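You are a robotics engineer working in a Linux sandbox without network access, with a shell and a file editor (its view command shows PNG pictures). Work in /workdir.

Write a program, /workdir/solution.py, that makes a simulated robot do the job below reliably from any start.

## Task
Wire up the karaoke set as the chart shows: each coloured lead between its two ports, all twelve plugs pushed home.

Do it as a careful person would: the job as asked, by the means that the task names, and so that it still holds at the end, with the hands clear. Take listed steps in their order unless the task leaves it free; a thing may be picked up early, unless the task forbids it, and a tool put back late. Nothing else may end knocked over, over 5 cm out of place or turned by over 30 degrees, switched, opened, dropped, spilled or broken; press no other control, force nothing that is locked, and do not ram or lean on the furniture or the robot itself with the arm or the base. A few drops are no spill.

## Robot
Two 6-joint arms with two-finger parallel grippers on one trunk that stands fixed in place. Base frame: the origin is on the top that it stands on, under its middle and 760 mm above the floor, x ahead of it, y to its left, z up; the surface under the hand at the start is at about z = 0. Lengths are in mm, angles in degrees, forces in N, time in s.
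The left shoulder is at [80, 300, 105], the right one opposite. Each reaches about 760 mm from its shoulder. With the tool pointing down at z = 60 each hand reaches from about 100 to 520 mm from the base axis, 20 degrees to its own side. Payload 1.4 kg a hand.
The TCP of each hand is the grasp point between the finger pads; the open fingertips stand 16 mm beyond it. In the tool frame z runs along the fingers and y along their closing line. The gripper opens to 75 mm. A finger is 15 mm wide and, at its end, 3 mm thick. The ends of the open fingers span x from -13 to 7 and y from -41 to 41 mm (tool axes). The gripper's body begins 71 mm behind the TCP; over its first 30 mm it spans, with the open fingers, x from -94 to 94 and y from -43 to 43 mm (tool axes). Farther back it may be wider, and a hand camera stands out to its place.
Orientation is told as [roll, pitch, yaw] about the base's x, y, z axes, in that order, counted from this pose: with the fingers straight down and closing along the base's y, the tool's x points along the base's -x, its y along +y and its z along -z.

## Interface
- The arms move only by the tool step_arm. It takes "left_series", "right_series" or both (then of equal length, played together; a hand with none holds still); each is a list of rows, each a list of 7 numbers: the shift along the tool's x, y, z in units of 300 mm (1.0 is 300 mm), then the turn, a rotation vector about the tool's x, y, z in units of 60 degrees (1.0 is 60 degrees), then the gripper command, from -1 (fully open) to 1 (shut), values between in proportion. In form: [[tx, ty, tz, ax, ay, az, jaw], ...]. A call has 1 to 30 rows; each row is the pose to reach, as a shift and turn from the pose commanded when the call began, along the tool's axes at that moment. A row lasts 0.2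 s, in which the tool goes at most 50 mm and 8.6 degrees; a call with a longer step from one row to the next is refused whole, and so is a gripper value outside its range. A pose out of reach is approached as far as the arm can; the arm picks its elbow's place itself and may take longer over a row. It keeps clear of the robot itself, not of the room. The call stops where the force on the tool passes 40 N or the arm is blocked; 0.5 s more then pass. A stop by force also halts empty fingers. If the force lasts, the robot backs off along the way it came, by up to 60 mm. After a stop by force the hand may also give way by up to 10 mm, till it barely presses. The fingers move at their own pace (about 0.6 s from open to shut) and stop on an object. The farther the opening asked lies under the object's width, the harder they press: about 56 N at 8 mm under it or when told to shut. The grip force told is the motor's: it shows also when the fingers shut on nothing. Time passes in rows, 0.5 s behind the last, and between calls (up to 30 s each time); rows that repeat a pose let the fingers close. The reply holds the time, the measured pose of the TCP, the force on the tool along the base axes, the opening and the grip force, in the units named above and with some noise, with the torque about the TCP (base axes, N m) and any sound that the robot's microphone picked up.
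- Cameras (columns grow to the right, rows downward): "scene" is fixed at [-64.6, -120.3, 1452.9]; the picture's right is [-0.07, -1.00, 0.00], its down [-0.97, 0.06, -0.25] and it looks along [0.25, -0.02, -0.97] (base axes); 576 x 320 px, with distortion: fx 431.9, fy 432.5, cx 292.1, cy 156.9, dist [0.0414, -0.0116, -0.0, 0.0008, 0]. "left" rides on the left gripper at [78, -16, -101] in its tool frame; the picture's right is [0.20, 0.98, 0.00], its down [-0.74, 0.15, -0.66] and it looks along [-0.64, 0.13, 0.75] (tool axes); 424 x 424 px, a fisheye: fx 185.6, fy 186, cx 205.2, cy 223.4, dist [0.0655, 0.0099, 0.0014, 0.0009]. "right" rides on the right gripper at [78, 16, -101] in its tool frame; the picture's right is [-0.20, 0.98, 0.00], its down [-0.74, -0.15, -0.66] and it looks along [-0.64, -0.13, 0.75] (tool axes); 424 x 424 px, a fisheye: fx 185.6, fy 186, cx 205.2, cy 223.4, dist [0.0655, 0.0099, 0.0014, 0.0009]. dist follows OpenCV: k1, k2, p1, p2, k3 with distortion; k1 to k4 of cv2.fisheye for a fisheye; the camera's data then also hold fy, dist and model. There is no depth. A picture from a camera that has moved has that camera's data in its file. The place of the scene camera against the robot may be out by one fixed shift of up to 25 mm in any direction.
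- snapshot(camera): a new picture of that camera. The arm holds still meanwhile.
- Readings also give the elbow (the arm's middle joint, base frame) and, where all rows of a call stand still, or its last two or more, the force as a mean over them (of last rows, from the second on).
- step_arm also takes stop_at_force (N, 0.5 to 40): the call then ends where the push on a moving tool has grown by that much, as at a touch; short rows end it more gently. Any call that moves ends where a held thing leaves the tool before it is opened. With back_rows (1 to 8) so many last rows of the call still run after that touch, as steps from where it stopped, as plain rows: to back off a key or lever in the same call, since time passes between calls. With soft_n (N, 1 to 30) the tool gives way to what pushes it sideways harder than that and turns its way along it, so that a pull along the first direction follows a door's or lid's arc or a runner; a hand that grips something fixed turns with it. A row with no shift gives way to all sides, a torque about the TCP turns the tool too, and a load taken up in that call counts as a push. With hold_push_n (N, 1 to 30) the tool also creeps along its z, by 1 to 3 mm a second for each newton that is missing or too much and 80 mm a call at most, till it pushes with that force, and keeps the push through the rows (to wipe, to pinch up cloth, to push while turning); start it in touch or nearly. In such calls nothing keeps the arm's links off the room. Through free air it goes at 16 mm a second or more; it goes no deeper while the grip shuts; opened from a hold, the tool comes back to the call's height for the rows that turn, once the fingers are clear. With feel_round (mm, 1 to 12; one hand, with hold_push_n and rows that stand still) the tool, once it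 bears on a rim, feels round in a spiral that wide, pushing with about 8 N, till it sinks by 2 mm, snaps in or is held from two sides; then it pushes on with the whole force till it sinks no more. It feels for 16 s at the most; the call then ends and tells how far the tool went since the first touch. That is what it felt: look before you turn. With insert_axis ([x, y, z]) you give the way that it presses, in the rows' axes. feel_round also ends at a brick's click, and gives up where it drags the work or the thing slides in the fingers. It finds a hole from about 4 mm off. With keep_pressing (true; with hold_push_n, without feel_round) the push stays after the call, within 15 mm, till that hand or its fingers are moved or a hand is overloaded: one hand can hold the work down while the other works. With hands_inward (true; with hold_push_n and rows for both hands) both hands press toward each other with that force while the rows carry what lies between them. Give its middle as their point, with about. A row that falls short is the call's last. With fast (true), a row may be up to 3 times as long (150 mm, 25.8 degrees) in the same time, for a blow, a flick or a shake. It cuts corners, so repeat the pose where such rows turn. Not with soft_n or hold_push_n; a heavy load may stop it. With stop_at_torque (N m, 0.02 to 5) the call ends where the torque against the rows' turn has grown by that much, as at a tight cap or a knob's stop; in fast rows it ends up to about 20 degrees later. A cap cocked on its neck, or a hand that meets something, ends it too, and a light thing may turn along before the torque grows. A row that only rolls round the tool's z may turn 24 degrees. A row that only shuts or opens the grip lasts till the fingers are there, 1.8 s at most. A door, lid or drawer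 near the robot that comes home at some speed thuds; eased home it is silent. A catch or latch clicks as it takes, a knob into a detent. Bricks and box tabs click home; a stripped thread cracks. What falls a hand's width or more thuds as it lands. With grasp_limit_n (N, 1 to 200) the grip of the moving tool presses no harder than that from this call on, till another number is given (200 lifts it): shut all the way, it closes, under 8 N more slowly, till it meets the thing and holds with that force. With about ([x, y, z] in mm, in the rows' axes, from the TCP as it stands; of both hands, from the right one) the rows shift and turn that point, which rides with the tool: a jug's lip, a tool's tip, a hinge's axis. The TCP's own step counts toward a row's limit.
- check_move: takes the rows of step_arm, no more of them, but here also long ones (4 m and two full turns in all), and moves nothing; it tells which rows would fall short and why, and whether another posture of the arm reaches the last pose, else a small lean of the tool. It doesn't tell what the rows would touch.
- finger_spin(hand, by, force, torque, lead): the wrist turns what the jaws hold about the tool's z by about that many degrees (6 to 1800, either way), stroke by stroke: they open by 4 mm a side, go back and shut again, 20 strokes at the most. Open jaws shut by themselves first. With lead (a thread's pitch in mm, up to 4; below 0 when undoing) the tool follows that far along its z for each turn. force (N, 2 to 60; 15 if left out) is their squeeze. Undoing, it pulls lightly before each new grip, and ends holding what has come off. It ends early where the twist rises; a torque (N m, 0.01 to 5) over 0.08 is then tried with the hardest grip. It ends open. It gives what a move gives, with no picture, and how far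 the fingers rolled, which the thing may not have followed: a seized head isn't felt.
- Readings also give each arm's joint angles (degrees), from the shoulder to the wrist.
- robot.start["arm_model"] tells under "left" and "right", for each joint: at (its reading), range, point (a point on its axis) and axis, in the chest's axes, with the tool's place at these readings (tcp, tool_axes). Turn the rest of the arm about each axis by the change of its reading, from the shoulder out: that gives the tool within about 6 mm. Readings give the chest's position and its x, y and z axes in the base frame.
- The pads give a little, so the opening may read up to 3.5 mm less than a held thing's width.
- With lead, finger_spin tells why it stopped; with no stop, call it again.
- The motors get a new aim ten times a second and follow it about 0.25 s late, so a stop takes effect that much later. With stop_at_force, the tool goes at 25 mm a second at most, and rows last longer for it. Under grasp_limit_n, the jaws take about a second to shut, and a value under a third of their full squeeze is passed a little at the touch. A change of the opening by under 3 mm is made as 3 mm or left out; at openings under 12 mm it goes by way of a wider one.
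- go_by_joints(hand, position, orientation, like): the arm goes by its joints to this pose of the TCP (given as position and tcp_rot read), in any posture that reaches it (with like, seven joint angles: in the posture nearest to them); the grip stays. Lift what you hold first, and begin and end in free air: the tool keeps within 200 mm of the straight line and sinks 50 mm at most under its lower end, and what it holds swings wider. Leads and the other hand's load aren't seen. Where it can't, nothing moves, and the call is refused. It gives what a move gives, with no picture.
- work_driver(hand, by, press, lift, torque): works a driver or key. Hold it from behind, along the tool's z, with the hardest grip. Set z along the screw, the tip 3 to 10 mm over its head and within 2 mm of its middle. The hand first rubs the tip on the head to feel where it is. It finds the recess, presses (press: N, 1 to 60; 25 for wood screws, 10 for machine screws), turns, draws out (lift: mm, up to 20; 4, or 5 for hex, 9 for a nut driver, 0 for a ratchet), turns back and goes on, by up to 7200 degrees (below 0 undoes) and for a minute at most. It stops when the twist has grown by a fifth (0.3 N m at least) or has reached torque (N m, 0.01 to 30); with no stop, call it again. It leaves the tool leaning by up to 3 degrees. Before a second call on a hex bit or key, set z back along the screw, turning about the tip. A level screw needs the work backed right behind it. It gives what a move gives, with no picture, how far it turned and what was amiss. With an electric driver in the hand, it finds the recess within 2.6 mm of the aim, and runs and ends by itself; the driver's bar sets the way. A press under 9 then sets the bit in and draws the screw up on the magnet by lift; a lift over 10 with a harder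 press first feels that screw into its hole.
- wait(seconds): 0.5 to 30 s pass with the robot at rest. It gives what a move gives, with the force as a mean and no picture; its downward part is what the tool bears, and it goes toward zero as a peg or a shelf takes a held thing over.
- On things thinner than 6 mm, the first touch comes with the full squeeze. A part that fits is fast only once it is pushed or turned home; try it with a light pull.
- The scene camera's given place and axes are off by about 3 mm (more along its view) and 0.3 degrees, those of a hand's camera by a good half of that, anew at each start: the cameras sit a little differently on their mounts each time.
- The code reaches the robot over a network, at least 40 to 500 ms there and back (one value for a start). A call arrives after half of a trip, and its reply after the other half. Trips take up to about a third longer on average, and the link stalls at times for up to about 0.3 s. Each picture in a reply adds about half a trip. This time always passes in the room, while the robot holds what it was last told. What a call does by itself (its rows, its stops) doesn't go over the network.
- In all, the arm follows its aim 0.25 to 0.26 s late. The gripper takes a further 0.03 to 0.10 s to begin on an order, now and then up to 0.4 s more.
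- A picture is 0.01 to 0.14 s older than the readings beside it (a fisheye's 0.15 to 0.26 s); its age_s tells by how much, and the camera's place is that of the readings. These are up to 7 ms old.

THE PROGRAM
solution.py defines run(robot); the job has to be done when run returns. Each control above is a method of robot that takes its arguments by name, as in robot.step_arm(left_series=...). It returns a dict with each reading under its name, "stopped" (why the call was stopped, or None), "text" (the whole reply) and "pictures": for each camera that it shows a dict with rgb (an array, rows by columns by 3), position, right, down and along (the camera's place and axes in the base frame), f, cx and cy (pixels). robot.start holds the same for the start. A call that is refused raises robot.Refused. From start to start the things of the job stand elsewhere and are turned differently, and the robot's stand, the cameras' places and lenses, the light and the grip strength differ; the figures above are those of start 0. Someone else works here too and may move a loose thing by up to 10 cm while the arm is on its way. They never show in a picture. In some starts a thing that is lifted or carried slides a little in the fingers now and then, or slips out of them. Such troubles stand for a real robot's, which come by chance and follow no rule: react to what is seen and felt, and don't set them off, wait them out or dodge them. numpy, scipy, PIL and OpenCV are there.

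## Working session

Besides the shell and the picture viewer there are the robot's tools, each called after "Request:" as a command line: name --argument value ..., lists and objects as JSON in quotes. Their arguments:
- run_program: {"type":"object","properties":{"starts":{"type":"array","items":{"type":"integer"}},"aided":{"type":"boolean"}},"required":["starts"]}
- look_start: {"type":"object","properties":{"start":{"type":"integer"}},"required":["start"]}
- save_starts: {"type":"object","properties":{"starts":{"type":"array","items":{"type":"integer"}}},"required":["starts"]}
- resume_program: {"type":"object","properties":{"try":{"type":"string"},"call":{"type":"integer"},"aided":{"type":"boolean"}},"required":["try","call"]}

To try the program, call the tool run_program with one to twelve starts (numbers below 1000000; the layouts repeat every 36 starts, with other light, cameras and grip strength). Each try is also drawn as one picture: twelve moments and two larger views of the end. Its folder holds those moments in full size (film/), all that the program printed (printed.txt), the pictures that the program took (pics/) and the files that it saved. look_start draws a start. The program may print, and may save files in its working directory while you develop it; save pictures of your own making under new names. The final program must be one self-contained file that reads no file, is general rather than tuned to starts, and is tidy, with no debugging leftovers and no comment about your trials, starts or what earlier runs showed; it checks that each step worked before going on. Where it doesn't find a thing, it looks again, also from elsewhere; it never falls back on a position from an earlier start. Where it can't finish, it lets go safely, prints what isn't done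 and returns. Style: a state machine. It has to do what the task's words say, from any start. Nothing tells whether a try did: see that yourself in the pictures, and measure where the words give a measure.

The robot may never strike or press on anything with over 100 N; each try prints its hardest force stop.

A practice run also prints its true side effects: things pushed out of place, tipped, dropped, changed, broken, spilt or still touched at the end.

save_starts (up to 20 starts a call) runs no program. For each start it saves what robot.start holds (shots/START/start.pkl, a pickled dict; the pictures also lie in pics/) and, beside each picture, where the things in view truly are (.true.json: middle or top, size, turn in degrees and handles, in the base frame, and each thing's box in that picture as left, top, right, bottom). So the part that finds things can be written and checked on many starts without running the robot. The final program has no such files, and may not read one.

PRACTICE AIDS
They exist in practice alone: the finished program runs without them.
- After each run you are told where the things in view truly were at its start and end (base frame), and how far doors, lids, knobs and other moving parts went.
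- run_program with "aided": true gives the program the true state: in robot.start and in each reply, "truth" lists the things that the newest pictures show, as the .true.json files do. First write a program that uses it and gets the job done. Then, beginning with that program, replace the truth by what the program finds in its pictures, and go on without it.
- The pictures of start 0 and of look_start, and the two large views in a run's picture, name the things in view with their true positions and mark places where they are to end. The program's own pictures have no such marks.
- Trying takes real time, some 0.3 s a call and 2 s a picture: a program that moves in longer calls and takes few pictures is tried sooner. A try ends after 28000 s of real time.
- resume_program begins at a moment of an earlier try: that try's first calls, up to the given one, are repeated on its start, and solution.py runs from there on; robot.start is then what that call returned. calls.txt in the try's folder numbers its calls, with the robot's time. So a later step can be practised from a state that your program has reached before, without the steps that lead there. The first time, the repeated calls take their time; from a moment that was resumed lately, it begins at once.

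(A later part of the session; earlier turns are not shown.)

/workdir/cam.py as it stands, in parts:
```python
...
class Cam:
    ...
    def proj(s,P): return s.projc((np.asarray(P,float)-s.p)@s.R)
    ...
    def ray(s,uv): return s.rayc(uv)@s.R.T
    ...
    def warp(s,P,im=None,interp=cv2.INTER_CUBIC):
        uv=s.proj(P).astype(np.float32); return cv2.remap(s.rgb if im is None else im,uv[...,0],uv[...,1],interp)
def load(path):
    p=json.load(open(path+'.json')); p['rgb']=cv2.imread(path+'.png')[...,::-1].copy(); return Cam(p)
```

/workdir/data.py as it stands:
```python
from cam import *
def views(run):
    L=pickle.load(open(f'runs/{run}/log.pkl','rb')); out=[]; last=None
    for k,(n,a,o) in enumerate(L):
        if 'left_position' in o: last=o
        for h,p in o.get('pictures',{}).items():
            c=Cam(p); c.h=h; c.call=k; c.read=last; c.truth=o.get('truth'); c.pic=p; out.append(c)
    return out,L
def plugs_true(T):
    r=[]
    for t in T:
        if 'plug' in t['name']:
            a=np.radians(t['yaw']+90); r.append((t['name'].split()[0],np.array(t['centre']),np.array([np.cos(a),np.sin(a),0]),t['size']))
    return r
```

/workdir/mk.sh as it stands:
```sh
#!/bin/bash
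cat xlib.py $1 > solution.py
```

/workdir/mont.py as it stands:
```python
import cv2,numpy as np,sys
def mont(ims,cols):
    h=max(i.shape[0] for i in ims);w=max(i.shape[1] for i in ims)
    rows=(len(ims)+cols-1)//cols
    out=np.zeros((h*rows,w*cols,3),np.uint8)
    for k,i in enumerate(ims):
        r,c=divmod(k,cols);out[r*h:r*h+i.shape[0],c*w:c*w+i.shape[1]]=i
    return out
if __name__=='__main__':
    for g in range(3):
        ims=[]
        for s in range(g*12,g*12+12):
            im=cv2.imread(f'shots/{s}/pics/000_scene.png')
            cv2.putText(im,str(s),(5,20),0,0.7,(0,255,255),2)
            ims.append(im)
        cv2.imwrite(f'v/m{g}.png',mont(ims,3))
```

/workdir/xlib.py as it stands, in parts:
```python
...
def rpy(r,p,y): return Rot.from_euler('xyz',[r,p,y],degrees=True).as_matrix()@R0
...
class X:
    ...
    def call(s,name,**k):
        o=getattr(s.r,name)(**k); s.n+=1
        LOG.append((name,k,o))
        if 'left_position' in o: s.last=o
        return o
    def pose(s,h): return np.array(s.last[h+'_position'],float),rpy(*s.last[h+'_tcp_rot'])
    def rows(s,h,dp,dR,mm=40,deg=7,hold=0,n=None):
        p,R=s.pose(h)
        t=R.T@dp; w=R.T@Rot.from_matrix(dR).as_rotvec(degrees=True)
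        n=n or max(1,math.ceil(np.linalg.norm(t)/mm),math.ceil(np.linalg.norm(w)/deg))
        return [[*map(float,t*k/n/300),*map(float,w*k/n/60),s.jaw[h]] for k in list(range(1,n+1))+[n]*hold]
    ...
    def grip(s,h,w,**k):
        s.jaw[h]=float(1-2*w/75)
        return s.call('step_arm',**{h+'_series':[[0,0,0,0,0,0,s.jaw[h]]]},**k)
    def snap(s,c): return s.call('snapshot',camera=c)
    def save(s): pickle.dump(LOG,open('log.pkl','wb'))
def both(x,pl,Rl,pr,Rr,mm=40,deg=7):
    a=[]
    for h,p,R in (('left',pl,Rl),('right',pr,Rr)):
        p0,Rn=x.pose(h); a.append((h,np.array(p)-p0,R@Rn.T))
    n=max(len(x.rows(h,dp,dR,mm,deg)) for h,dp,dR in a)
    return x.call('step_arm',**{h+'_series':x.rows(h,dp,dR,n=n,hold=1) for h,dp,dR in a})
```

View /workdir/v/a.png

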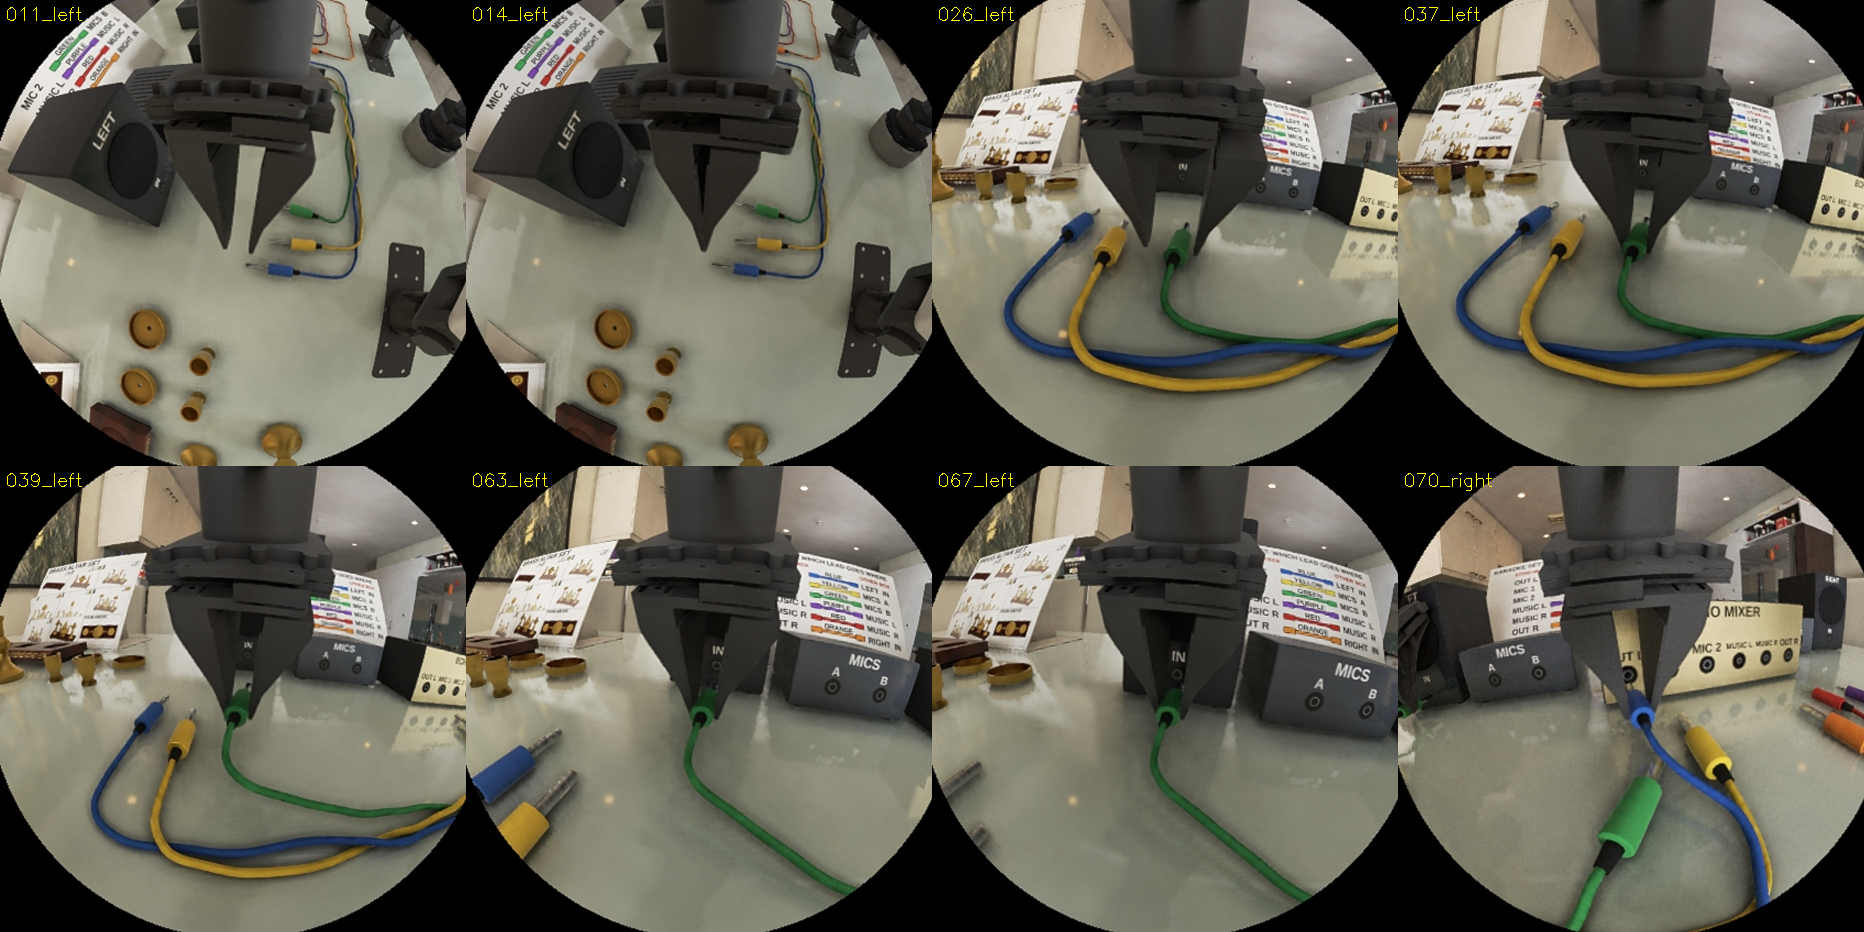

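```bash
cd /workdir; cat > zz.py <<'E'
import sys,cv2,numpy as np
from mont import mont
# zz.py out cols scale half files... : crop around the finger tips, upright
out,cols,s,r=sys.argv[1],int(sys.argv[2]),float(sys.argv[3]),int(sys.argv[4])
ims=[]
for f in sys.argv[5:]:
    im=cv2.imread(f); cx,cy=205,205
    im=im[cy-r:cy+r,cx-r:cx+r][::-1,::-1]
    im=cv2.resize(np.uint8(255*(im/255.)**.65),None,fx=s,fy=s,interpolation=cv2.INTER_CUBIC)
    cv2.putText(im,f.split('/')[-1][:-4],(5,20),0,0.6,(0,255,255),1)
    ims.append(im)
cv2.imwrite(out,mont(ims,cols))
E
P=runs/006_start18/pics; python3 zz.py v/a.png 3 7 42 $P/039_left.png $P/067_left.png $P/070_right.png
```

```text
(no output)
```

View /workdir/v/a.png

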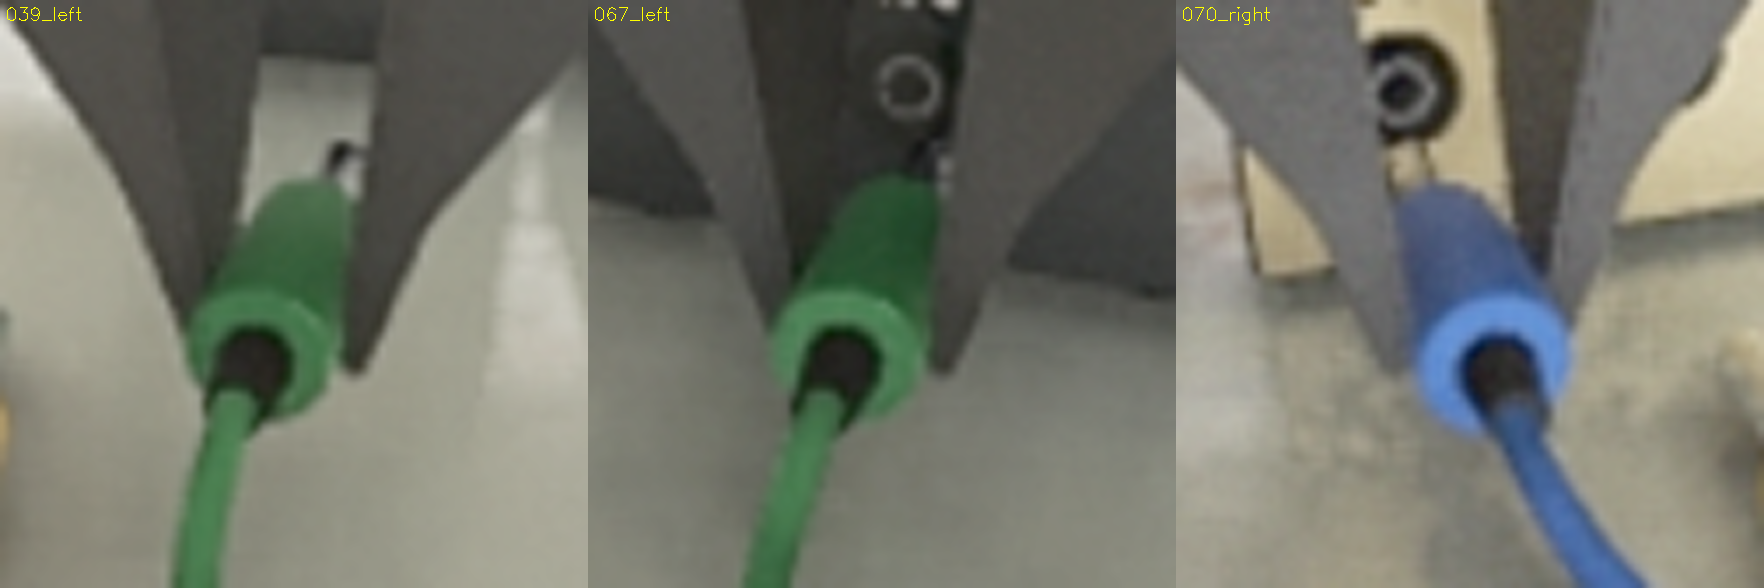

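```bash
cd /workdir; cat > fg.py <<'E'
from data import *
from xlib import rpy
V,L=views('006_start18')
V=[v for v in V if v.h!='scene']
for s in range(0,36,6):
    d=pickle.load(open(f'shots/{s}/start.pkl','rb'))
    for h in ('left','right'):
        c=Cam(d['pictures'][h]); R=rpy(*d[h+'_tcp_rot']); print(s,h,(R.T@(c.p-d[h+'_position'])).round(1),(R.T@c.R).T.round(3).tolist())
ims=[]
for i in (2,3,6,7):
    c=V[i]; im=c.rgb[180:360,60:360][::-1,::-1,::-1]; im=cv2.resize(np.uint8(255*np.clip(im/160.,0,1)**.8),None,fx=3,fy=3,interpolation=cv2.INTER_CUBIC); ims.append(im); print(c.h,c.read[c.h+'_width'])
from mont import mont
cv2.imwrite('v/a.png',mont(ims,2))
E
python3 fg.py
```

```text
0 left [  77.9  -15.4 -101.4] [[0.205, 0.979, 0.001], [-0.738, 0.156, -0.656], [-0.642, 0.134, 0.755]]
0 right [  77.4   16.2 -101.7] [[-0.201, 0.979, 0.0], [-0.739, -0.152, -0.656], [-0.643, -0.133, 0.755]]
6 left [  77.9  -16.7 -101.3] [[0.202, 0.979, 0.001], [-0.738, 0.153, -0.657], [-0.644, 0.133, 0.754]]
6 right [  77.9   16.3 -101.8] [[-0.203, 0.979, 0.001], [-0.738, -0.153, -0.657], [-0.644, -0.134, 0.753]]
12 left [  77.9  -16.7 -101.3] [[0.203, 0.979, -0.002], [-0.739, 0.151, -0.656], [-0.642, 0.135, 0.755]]
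12 right [  77.8   16.1 -101.4] [[-0.203, 0.979, -0.0], [-0.739, -0.153, -0.656], [-0.643, -0.133, 0.755]]
18 left [  77.8  -16.2 -101.2] [[0.205, 0.979, 0.0], [-0.738, 0.155, -0.656], [-0.643, 0.134, 0.754]]
18 right [  78.1   16.2 -101.6] [[-0.202, 0.979, 0.0], [-0.739, -0.152, -0.657], [-0.643, -0.133, 0.754]]
24 left [  77.6  -16.8 -101.4] [[0.204, 0.979, 0.0], [-0.739, 0.154, -0.656], [-0.642, 0.133, 0.755]]
24 right [  77.7   16.1 -101.8] [[-0.202, 0.979, 0.001], [-0.739, -0.152, -0.656], [-0.642, -0.133, 0.755]]
30 left [  76.9  -15.8 -102. ] [[0.202, 0.979, 0.0], [-0.738, 0.153, -0.657], [-0.643, 0.132, 0.754]]
30 right [  77.4   16.3 -102.1] [[-0.205, 0.979, 0.0], [-0.738, -0.154, -0.657], [-0.643, -0.135, 0.754]]
left 75.0
right 75.0
left 14.9
right 14.9
```

View /workdir/v/a.png

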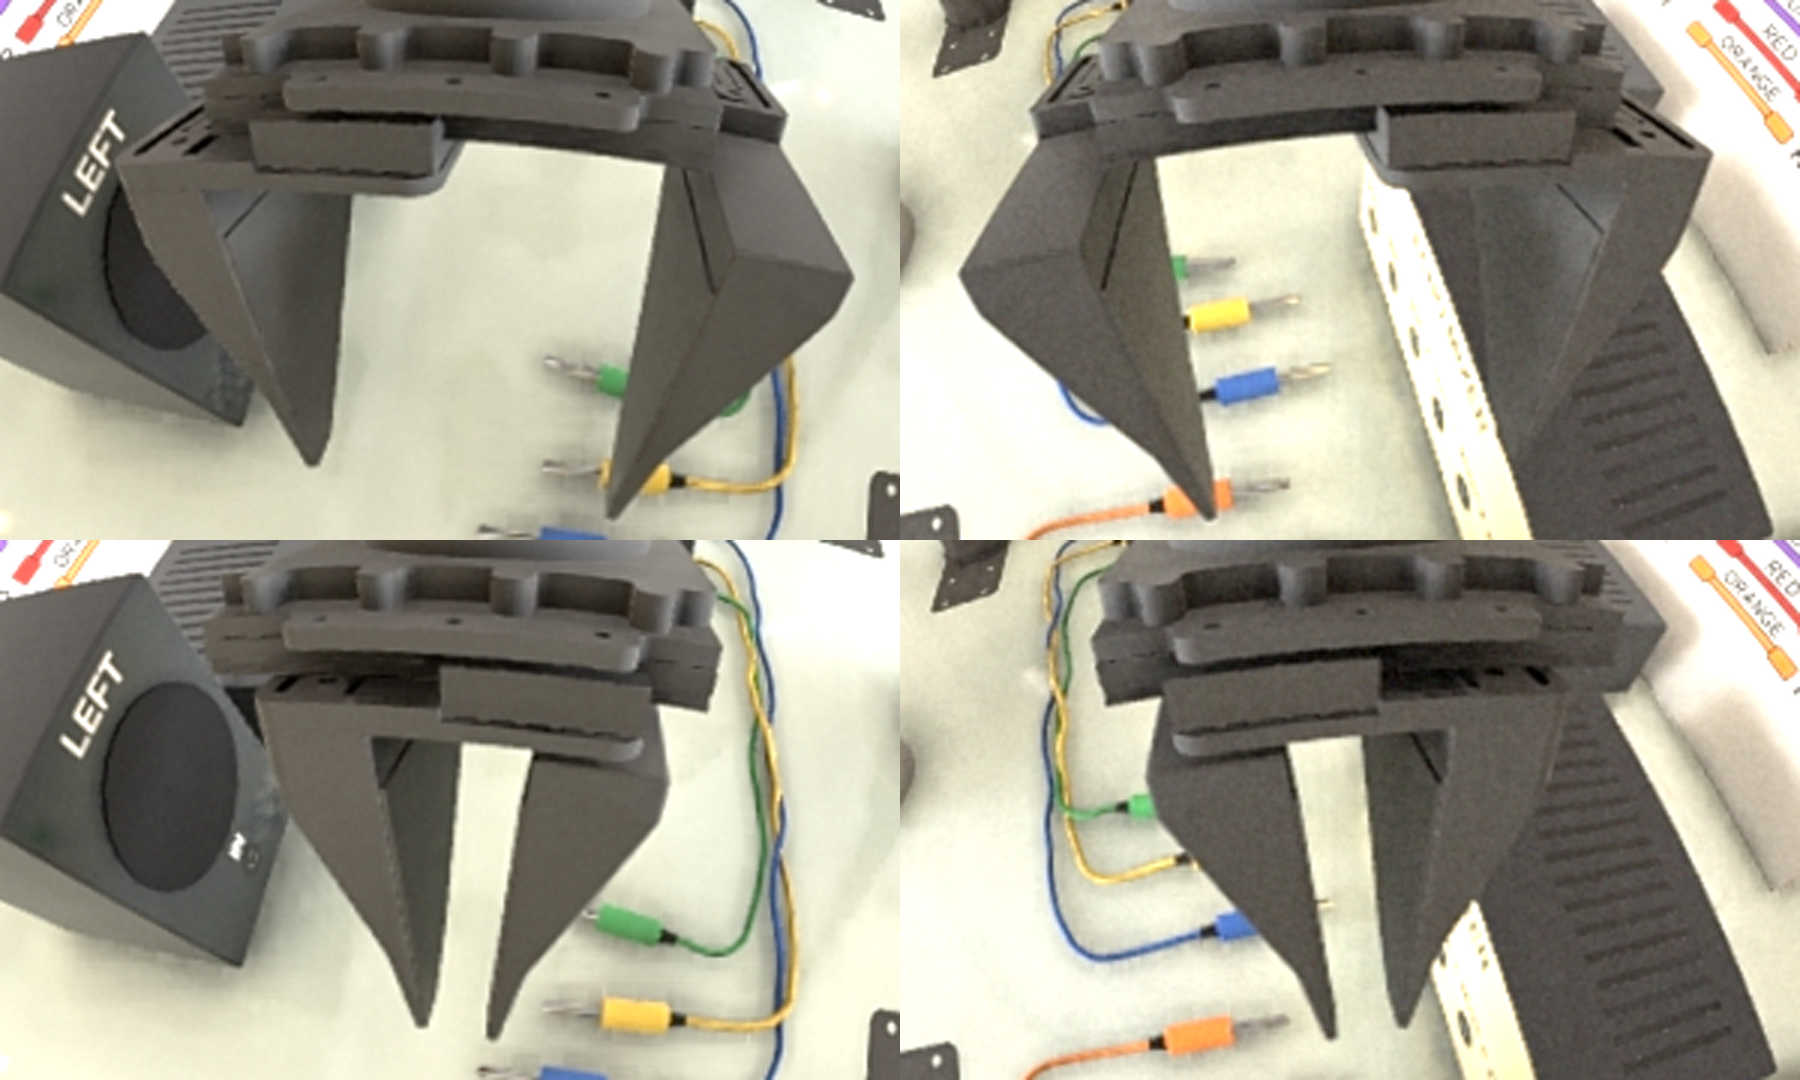

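```bash
cd /workdir; cat > fg2.py <<'E'
from data import *
from xlib import rpy
from scipy.optimize import least_squares
V,L=views('006_start18')
V=[v for v in V if v.h!='scene']; c=V[2]; R=rpy(*c.read['left_tcp_rot']); c.p=np.array([77.8,-16.2,-101.5]); c.R=R.T@c.R
def px(u,v): return np.array([359-((u+.5)/3-.5),359-((v+.5)/3-.5)])
pts={'+tip':((313,464),(422,487)),'+knee':((268,382),(385,415)),'+base':((118,162),(257,157)),'+mid':((145,238),(277,255)),'+far':((331,430),(440,445)),'+innerbase':((203,190),(372,197)),'+slit':((225,236),(383,245)),
'-tip':((612,518),(493,499)),'-knee':((662,452),(527,435)),'-out':((853,277),(668,245)),'-out2':((836,315),(660,285)),'-in':((735,255),(533,215))}
for k,(a,b) in pts.items():
    s=1 if k[0]=='+' else -1
    f=lambda q:np.r_[c.proj(q+[0,s*37.5,0])-px(*a),c.proj(q+[0,s*7.45,0])-px(*b)]
    r=least_squares(f,[0,0,0.]); print(k,r.x.round(1),r.fun.round(1))
# far edge of the fingers: meet the inner plane
for s,w,P in ((1,37.5,[(331,430),(340,330),(352,200)]),(1,7.45,[(440,445),(452,330),(462,210)]),(-1,37.5,[(608,505),(625,400),(645,280),(665,165)])):
    for p in P:
        d=c.ray(px(*p)); print(s,w,(c.p+d*(s*w-c.p[1])/d[1]).round(1))
E
python3 fg2.py
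```

```text
+tip [ 4.3  1.8 17.2] [ 0.1 -0.3 -0.1  0.3]
+knee [ 1.7  9.5 -7.8] [ 0.4 -2.3 -0.4  2.1]
+base [  2.9  25.6 -66.4] [ 0.   0.4  0.  -0.4]
+mid [  4.9  24.5 -49.8] [ 0.1 -1.5 -0.1  1.4]
+far [-6.  -0.4 13.5] [-0.1  0.7  0.1 -0.7]
+innerbase [  6.8   4.8 -62.5] [-0.  0.  0. -0.]
+slit [  4.6   4.8 -52.3] [-0.   0.5  0.  -0.5]
-tip [ 4.2 -1.5 17.3] [ 0.  -0.1 -0.   0.1]
-knee [ 0.7 -7.4 -6.3] [ 0.1 -0.8 -0.1  0.8]
-out [  4.3 -24.4 -59.6] [ 0.2 -0.9 -0.2  0.9]
-out2 [  4.4 -24.9 -52.2] [ 0.1 -0.7 -0.1  0.6]
-in [  5.6  -4.1 -60.9] [-0.2  1.2  0.2 -1.2]
1 37.5 [-6.2 37.5 14.8]
1 37.5 [-23.   37.5  -6.5]
1 37.5 [-42.3  37.5 -34.3]
1 7.45 [-7.9  7.4 15.3]
1 7.45 [-23.8   7.4 -10.9]
1 7.45 [-35.5   7.4 -37.9]
-1 37.5 [  1.6 -37.5  15.7]
-1 37.5 [-18.8 -37.5  -1. ]
-1 37.5 [-36.9 -37.5 -24.7]
-1 37.5 [-47.7 -37.5 -50.2]
```

```bash
cd /workdir; cat > e4.py <<'E'
def run(robot):
    x=X(robot)
    try:
        both(x,[280,297,200],rpy(0,0,0),[280,-297,230],rpy(0,0,90))
        x.grip('left',15); x.grip('right',75)
        both(x,[230,100,150],rpy(0,0,0),[270,-150,300],rpy(0,-30,90))
        x.snap('right')
        both(x,[230,100,150],rpy(0,0,0),[270,-200,220],rpy(0,-50,90))
        x.snap('right')
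        both(x,[230,100,150],rpy(0,0,0),[300,-100,330],rpy(0,-40,90))
        x.snap('right'); x.snap('scene')
        both(x,[250,297,150],rpy(0,0,0),[280,-297,230],rpy(0,0,0))
        for tilt in (30,40,45):
          for px,py in ((240,297),(200,297),(200,250),(200,200),(200,150)):
            p=np.array([px,py,20.]); p0,Rn=x.pose('left')
            o=x.call('check_move',left_series=x.rows('left',p-p0,rpy(0,-tilt,0)@Rn.T,n=1))
            print(tilt,px,py,o['text'][:300], list(o.keys()) if tilt==30 and px==240 else '')
    finally: x.save()
E
./mk.sh e4.py
```

```text
(no output)
```

Request:
run_program --starts '[18]'

```text
start 18: the program ran to its end; ended at 12 s after 26 calls; force stops 0; side effects: none; picture: runs/007_start18/film.png
truly, at the start (base frame, mm): blue lead middle [170.0, 43.0, 3.0]; blue plug middle [281.0, -175.0, 8.0], turned -90.0 degrees; blue plug middle [265.0, 266.0, 8.0], turned -89.0 degrees; yellow lead middle [171.0, 47.0, 5.0]; yellow plug middle [273.0, -129.0, 8.0], turned -90.0 degrees; yellow plug middle [240.0, 228.0, 8.0], turned -86.0 degrees; green lead middle [174.0, 54.0, 3.0]; green plug middle [241.0, -90.0, 8.0], turned -98.0 degrees; green plug middle [249.0, 180.0, 8.0], turned -98.0 degrees; purple lead middle [208.0, -460.0, 2.0]; purple plug middle [268.0, -320.0, 6.0], turned -86.0 degrees; purple plug middle [275.0, -593.0, 6.0], turned -87.0 degrees; red lead middle [201.0, -452.0, 2.0]; red plug middle [282.0, -275.0, 6.0], turned -90.0 degrees; red plug middle [282.0, -630.0, 6.0], turned -90.0 degrees; orange lead middle [133.0, -445.0, 3.0]
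truly, at the end (base frame, mm): blue lead middle [170.0, 43.0, 3.0]; blue plug middle [281.0, -175.0, 8.0], turned -90.0 degrees; blue plug middle [265.0, 266.0, 8.0], turned -89.0 degrees; yellow lead middle [171.0, 47.0, 5.0]; yellow plug middle [273.0, -129.0, 8.0], turned -90.0 degrees; yellow plug middle [240.0, 228.0, 8.0], turned -86.0 degrees; green lead middle [174.0, 54.0, 3.0]; green plug middle [241.0, -90.0, 8.0], turned -98.0 degrees; green plug middle [249.0, 180.0, 8.0], turned -98.0 degrees; purple lead middle [208.0, -460.0, 2.0]; purple plug middle [268.0, -320.0, 6.0], turned -86.0 degrees; purple plug middle [275.0, -593.0, 6.0], turned -87.0 degrees; red lead middle [201.0, -452.0, 2.0]; red plug middle [282.0, -275.0, 6.0], turned -90.0 degrees; red plug middle [282.0, -630.0, 6.0], turned -90.0 degrees; orange lead middle [133.0, -445.0, 3.0]
uld fall short: row 1 (row 1: the arm would meet the robot's body; short by 59.0 mm and 10.0 degrees; no clear posture reaches the last pose from here; it does with the tool turned by [18.0, 21.0, 11.0] degrees about the base axes) 
30 200 250 left hand would fall short: row 1 (row 1: the arm would meet the robot's body; short by 20.0 mm and 4.0 degrees; no clear posture reaches the last pose from here; it does with the tool turned by [9.0, 11.0, 5.0] degrees about the base axes) 
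30 200 200 every row is in reach 
30 200 150 every row is in reach 
40 240 297 left hand would fall short: row 1 (row 1: the arm would meet the robot's body; short by 55.0 mm and 14.0 degrees; no clear posture reaches the last pose from here; it does with the tool turned by [16.0, 21.0, 14.0] degrees about the base axes) 
40 200 297 left hand would fall short: row 1 (row 1: the arm would meet the robot's body; short by 65.0 mm and 16.0 degrees; no clear posture reaches the last pose from here) 
40 200 250 left hand would fall short: row 1 (row 1: the arm would meet the robot's body; short by 19.0 mm and 5.0 degrees; no clear posture reaches the last pose from here; it does with the tool turned by [0.0, 30.0, 0.0] degrees about the base axes) 
40 200 200 left hand would fall short: row 1 (row 1: the arm would meet the robot's body; short by 16.0 mm and 5.0 degrees; no clear posture reaches the last pose from here; it does with the tool turned by [0.0, 15.0, 0.0] degrees about the base axes) 
40 200 150 every row is in reach 
45 240 297 left hand would fall short: row 1 (row 1: the arm would meet the robot's body; short by 59.0 mm and 16.0 degrees; no clear posture reaches the last pose from here; it does with the tool turned by [15.0, 21.0, 15.0] degrees about the base axes) 
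45 200 297 left hand would fall short: row 1 (row 1: the arm would meet the robot's body; short by 69.0 mm and 18.0 degrees; no clear posture reaches the last pose from here) 
45 200 250 left hand would fall short: row 1 (row 1: the arm would meet the robot's body; short by 24.0 mm and 7.0 degrees; no clear posture reaches the last pose from here; it does with the tool turned by [15.0, 21.0, 15.0] degrees about the base axes) 
45 200 200 left hand would fall short: row 1 (row 1: the arm would meet the robot's body; short by 21.0 mm and 7.0 degrees; no clear posture reaches the last pose from here; it does with the tool turned by [7.0, 11.0, 8.0] degrees about the base axes) 
45 200 150 every row is in reach
```

```bash
cd /workdir; head -2 runs/007_start18/printed.txt | cut -c1-500; cat > gp.py <<'E'
from data import *
from xlib import rpy
V,L=views('007_start18')
V=[v for v in V if v.h=='right'][1:]
ims=[]
for c in V:
    R=rpy(*c.read['left_tcp_rot']); p=np.array(c.read['left_position']); s=2.6
    a,b=np.meshgrid(np.arange(-130,100,1/s),np.arange(-240,30,1/s))
    P=p+a[...,None]*R[:,0]+b[...,None]*R[:,2]-10*R[:,1]
    im=c.warp(P)[...,::-1]; im=np.uint8(255*(im/255.)**.6).copy()
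    for x in range(-120,100,20): cv2.line(im,(int((x+130)*s),0),(int((x+130)*s),2000),(0,0,255) if x==0 else (0,160,160),1)
    for z in range(-240,30,20): cv2.line(im,(0,int((z+240)*s)),(2000,int((z+240)*s)),(0,0,255) if z==0 else (0,160,160),1)
    ims.append(im); print((R.T@(c.p-p)).round())
cv2.imwrite('v/a.png',np.hstack(ims))
E
python3 gp.py
```

```text
30 240 297 left hand would fall short: row 1 (row 1: the arm would meet the robot's body; short by 46.0 mm and 8.0 degrees; no clear posture reaches the last pose from here; it does with the tool turned by [-18.0, 21.0, -11.0] degrees about the base axes) ['stopped', 'text', 'left hand would fall short', 'pictures']
30 200 297 left hand would fall short: row 1 (row 1: the arm would meet the robot's body; short by 59.0 mm and 10.0 degrees; no clear posture reaches the last pose from here; it does with the tool turned by [18.0, 21.0, 11.0] degrees about the base axes) 
[  15. -612. -109.]
[ -12. -477.  -90.]
[ -22. -438. -110.]
```

View /workdir/v/a.png

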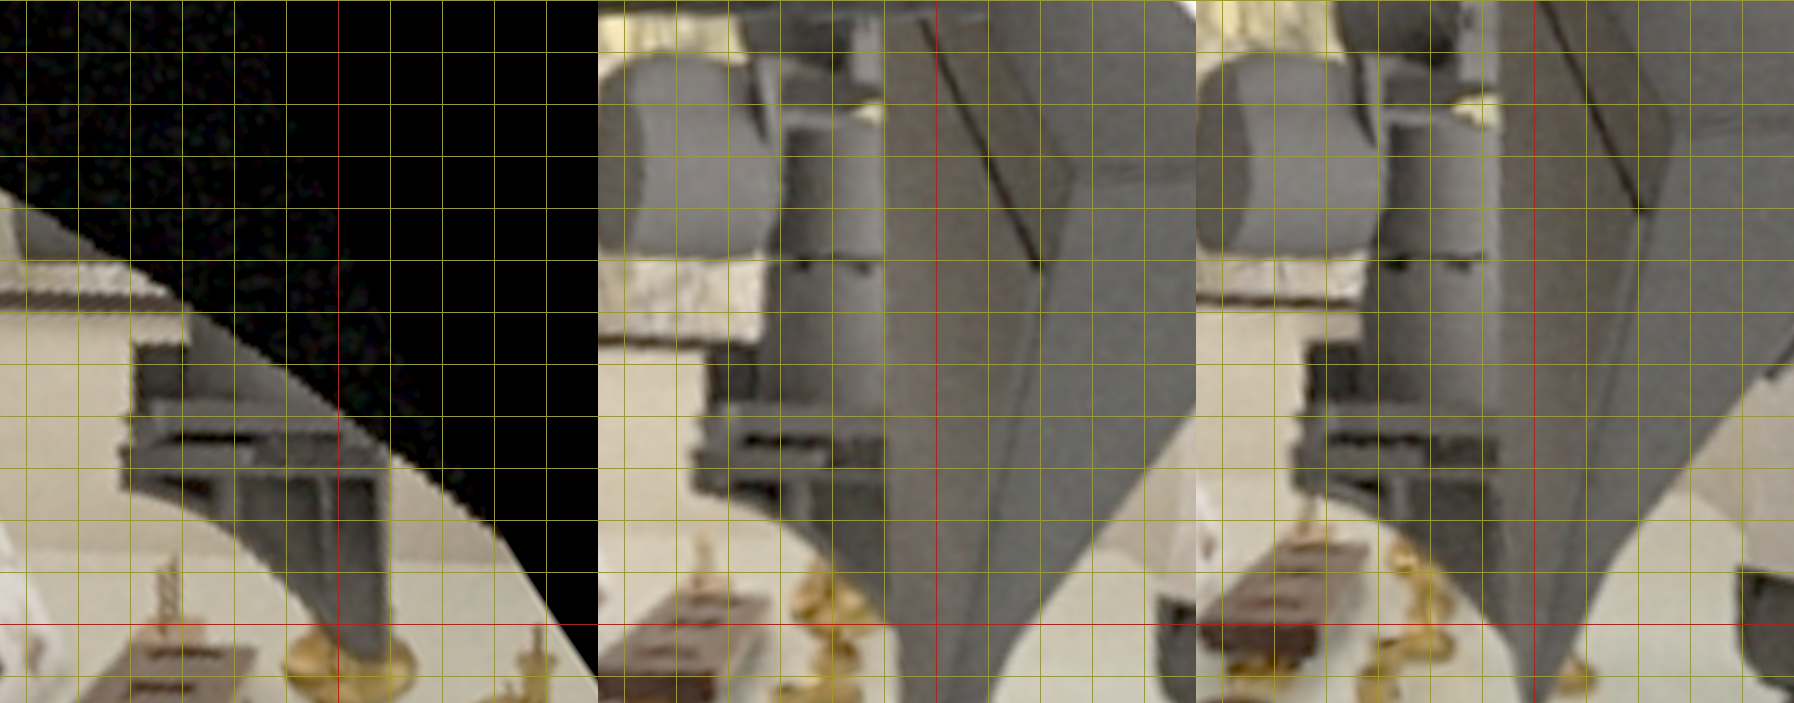

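```bash
cd /workdir; cat > vis0.py <<'E'
from data import *
from xlib import rpy
from scipy.spatial import ConvexHull
UP=np.array([0,0,1.])
def hull_mask(m,uv,val=1):
    cv2.fillConvexPoly(m,cv2.convexHull(np.int32(np.round(uv*8))),val,cv2.LINE_8,3)
def dense(P,n=5):
    P=np.array(P,float); t=np.linspace(0,1,n)[:,None,None,None]
    return (P[:,None]*t+P[None]*(1-t)).reshape(-1,3)
FING=[[(5,0,17.5),(5,3,17.5),(-7,0,16),(-7,3,16),(4,0,-7),(4,9,-7),(-24,0,-7),(-24,4,-7)],
      [(4,0,-7),(4,9,-7),(-24,0,-7),(-24,4,-7),(5,3,-52),(5,25,-52),(-45,0,-34),(-45,8,-34),(5,26,-68),(-60,0,-45)]]
def grip_mask(c,h,read,grow=2):
    R=rpy(*read[h+'_tcp_rot']); p=np.array(read[h+'_position']); w=read[h+'_width']
    m=np.zeros((424,424),np.uint8)
    for s in (1,-1):
        for F in FING:
            P=dense((np.array(F)+[0,w/2,0])*[1,s,1]); hull_mask(m,c.proj(p+P@R.T))
    y=max(46,w/2+27)
    hull_mask(m,c.proj(p+dense([(x,s*y,z) for x in (8,-94) for s in (1,-1) for z in (-58,-90)])@R.T))
    hull_mask(m,c.proj(p+dense([(x,s*32,z) for x in (-14,-74) for s in (1,-1) for z in (-80,-220)])@R.T))
    v,u=np.mgrid[:424,:424]; m[np.hypot(u-c.c[0],v-c.c[1])>226]=1
    m[[0,-1]]=1;m[:,[0,-1]]=1
    return cv2.dilate(m,np.ones((2*grow+1,)*2,np.uint8))
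def frame(q):
    "q=(x,y,yaw deg): origin, right axis, inward normal"
    a=np.radians(q[2]); return np.array([q[0],q[1],0.]),np.array([np.sin(a),-np.cos(a),0]),np.array([np.cos(a),np.sin(a),0])
def fpts(q,ab):
    o,u,n=frame(q); ab=np.asarray(ab,float); return o+ab[...,:1]*u+ab[...,1:2]*UP
if __name__=='__main__':
    V,L=views('006_start18'); V=[v for v in V if v.h!='scene']; ims=[]
    for i in (2,3,6,-1):
        c=V[i]; m=grip_mask(c,c.h,c.read,0); im=np.uint8(255*(c.rgb[...,::-1]/255.)**.6).copy(); im=cv2.resize(im,None,fx=2,fy=2); m=cv2.resize(m,None,fx=2,fy=2)
        cv2.drawContours(im,cv2.findContours(m,cv2.RETR_LIST,cv2.CHAIN_APPROX_NONE)[0],-1,(0,0,255),1); ims.append(im[::-1,::-1][:520,100:750])
    from mont import mont
    cv2.imwrite('v/a.png',mont(ims,2))
E
python3 vis0.py
```

```text
(no output)
```

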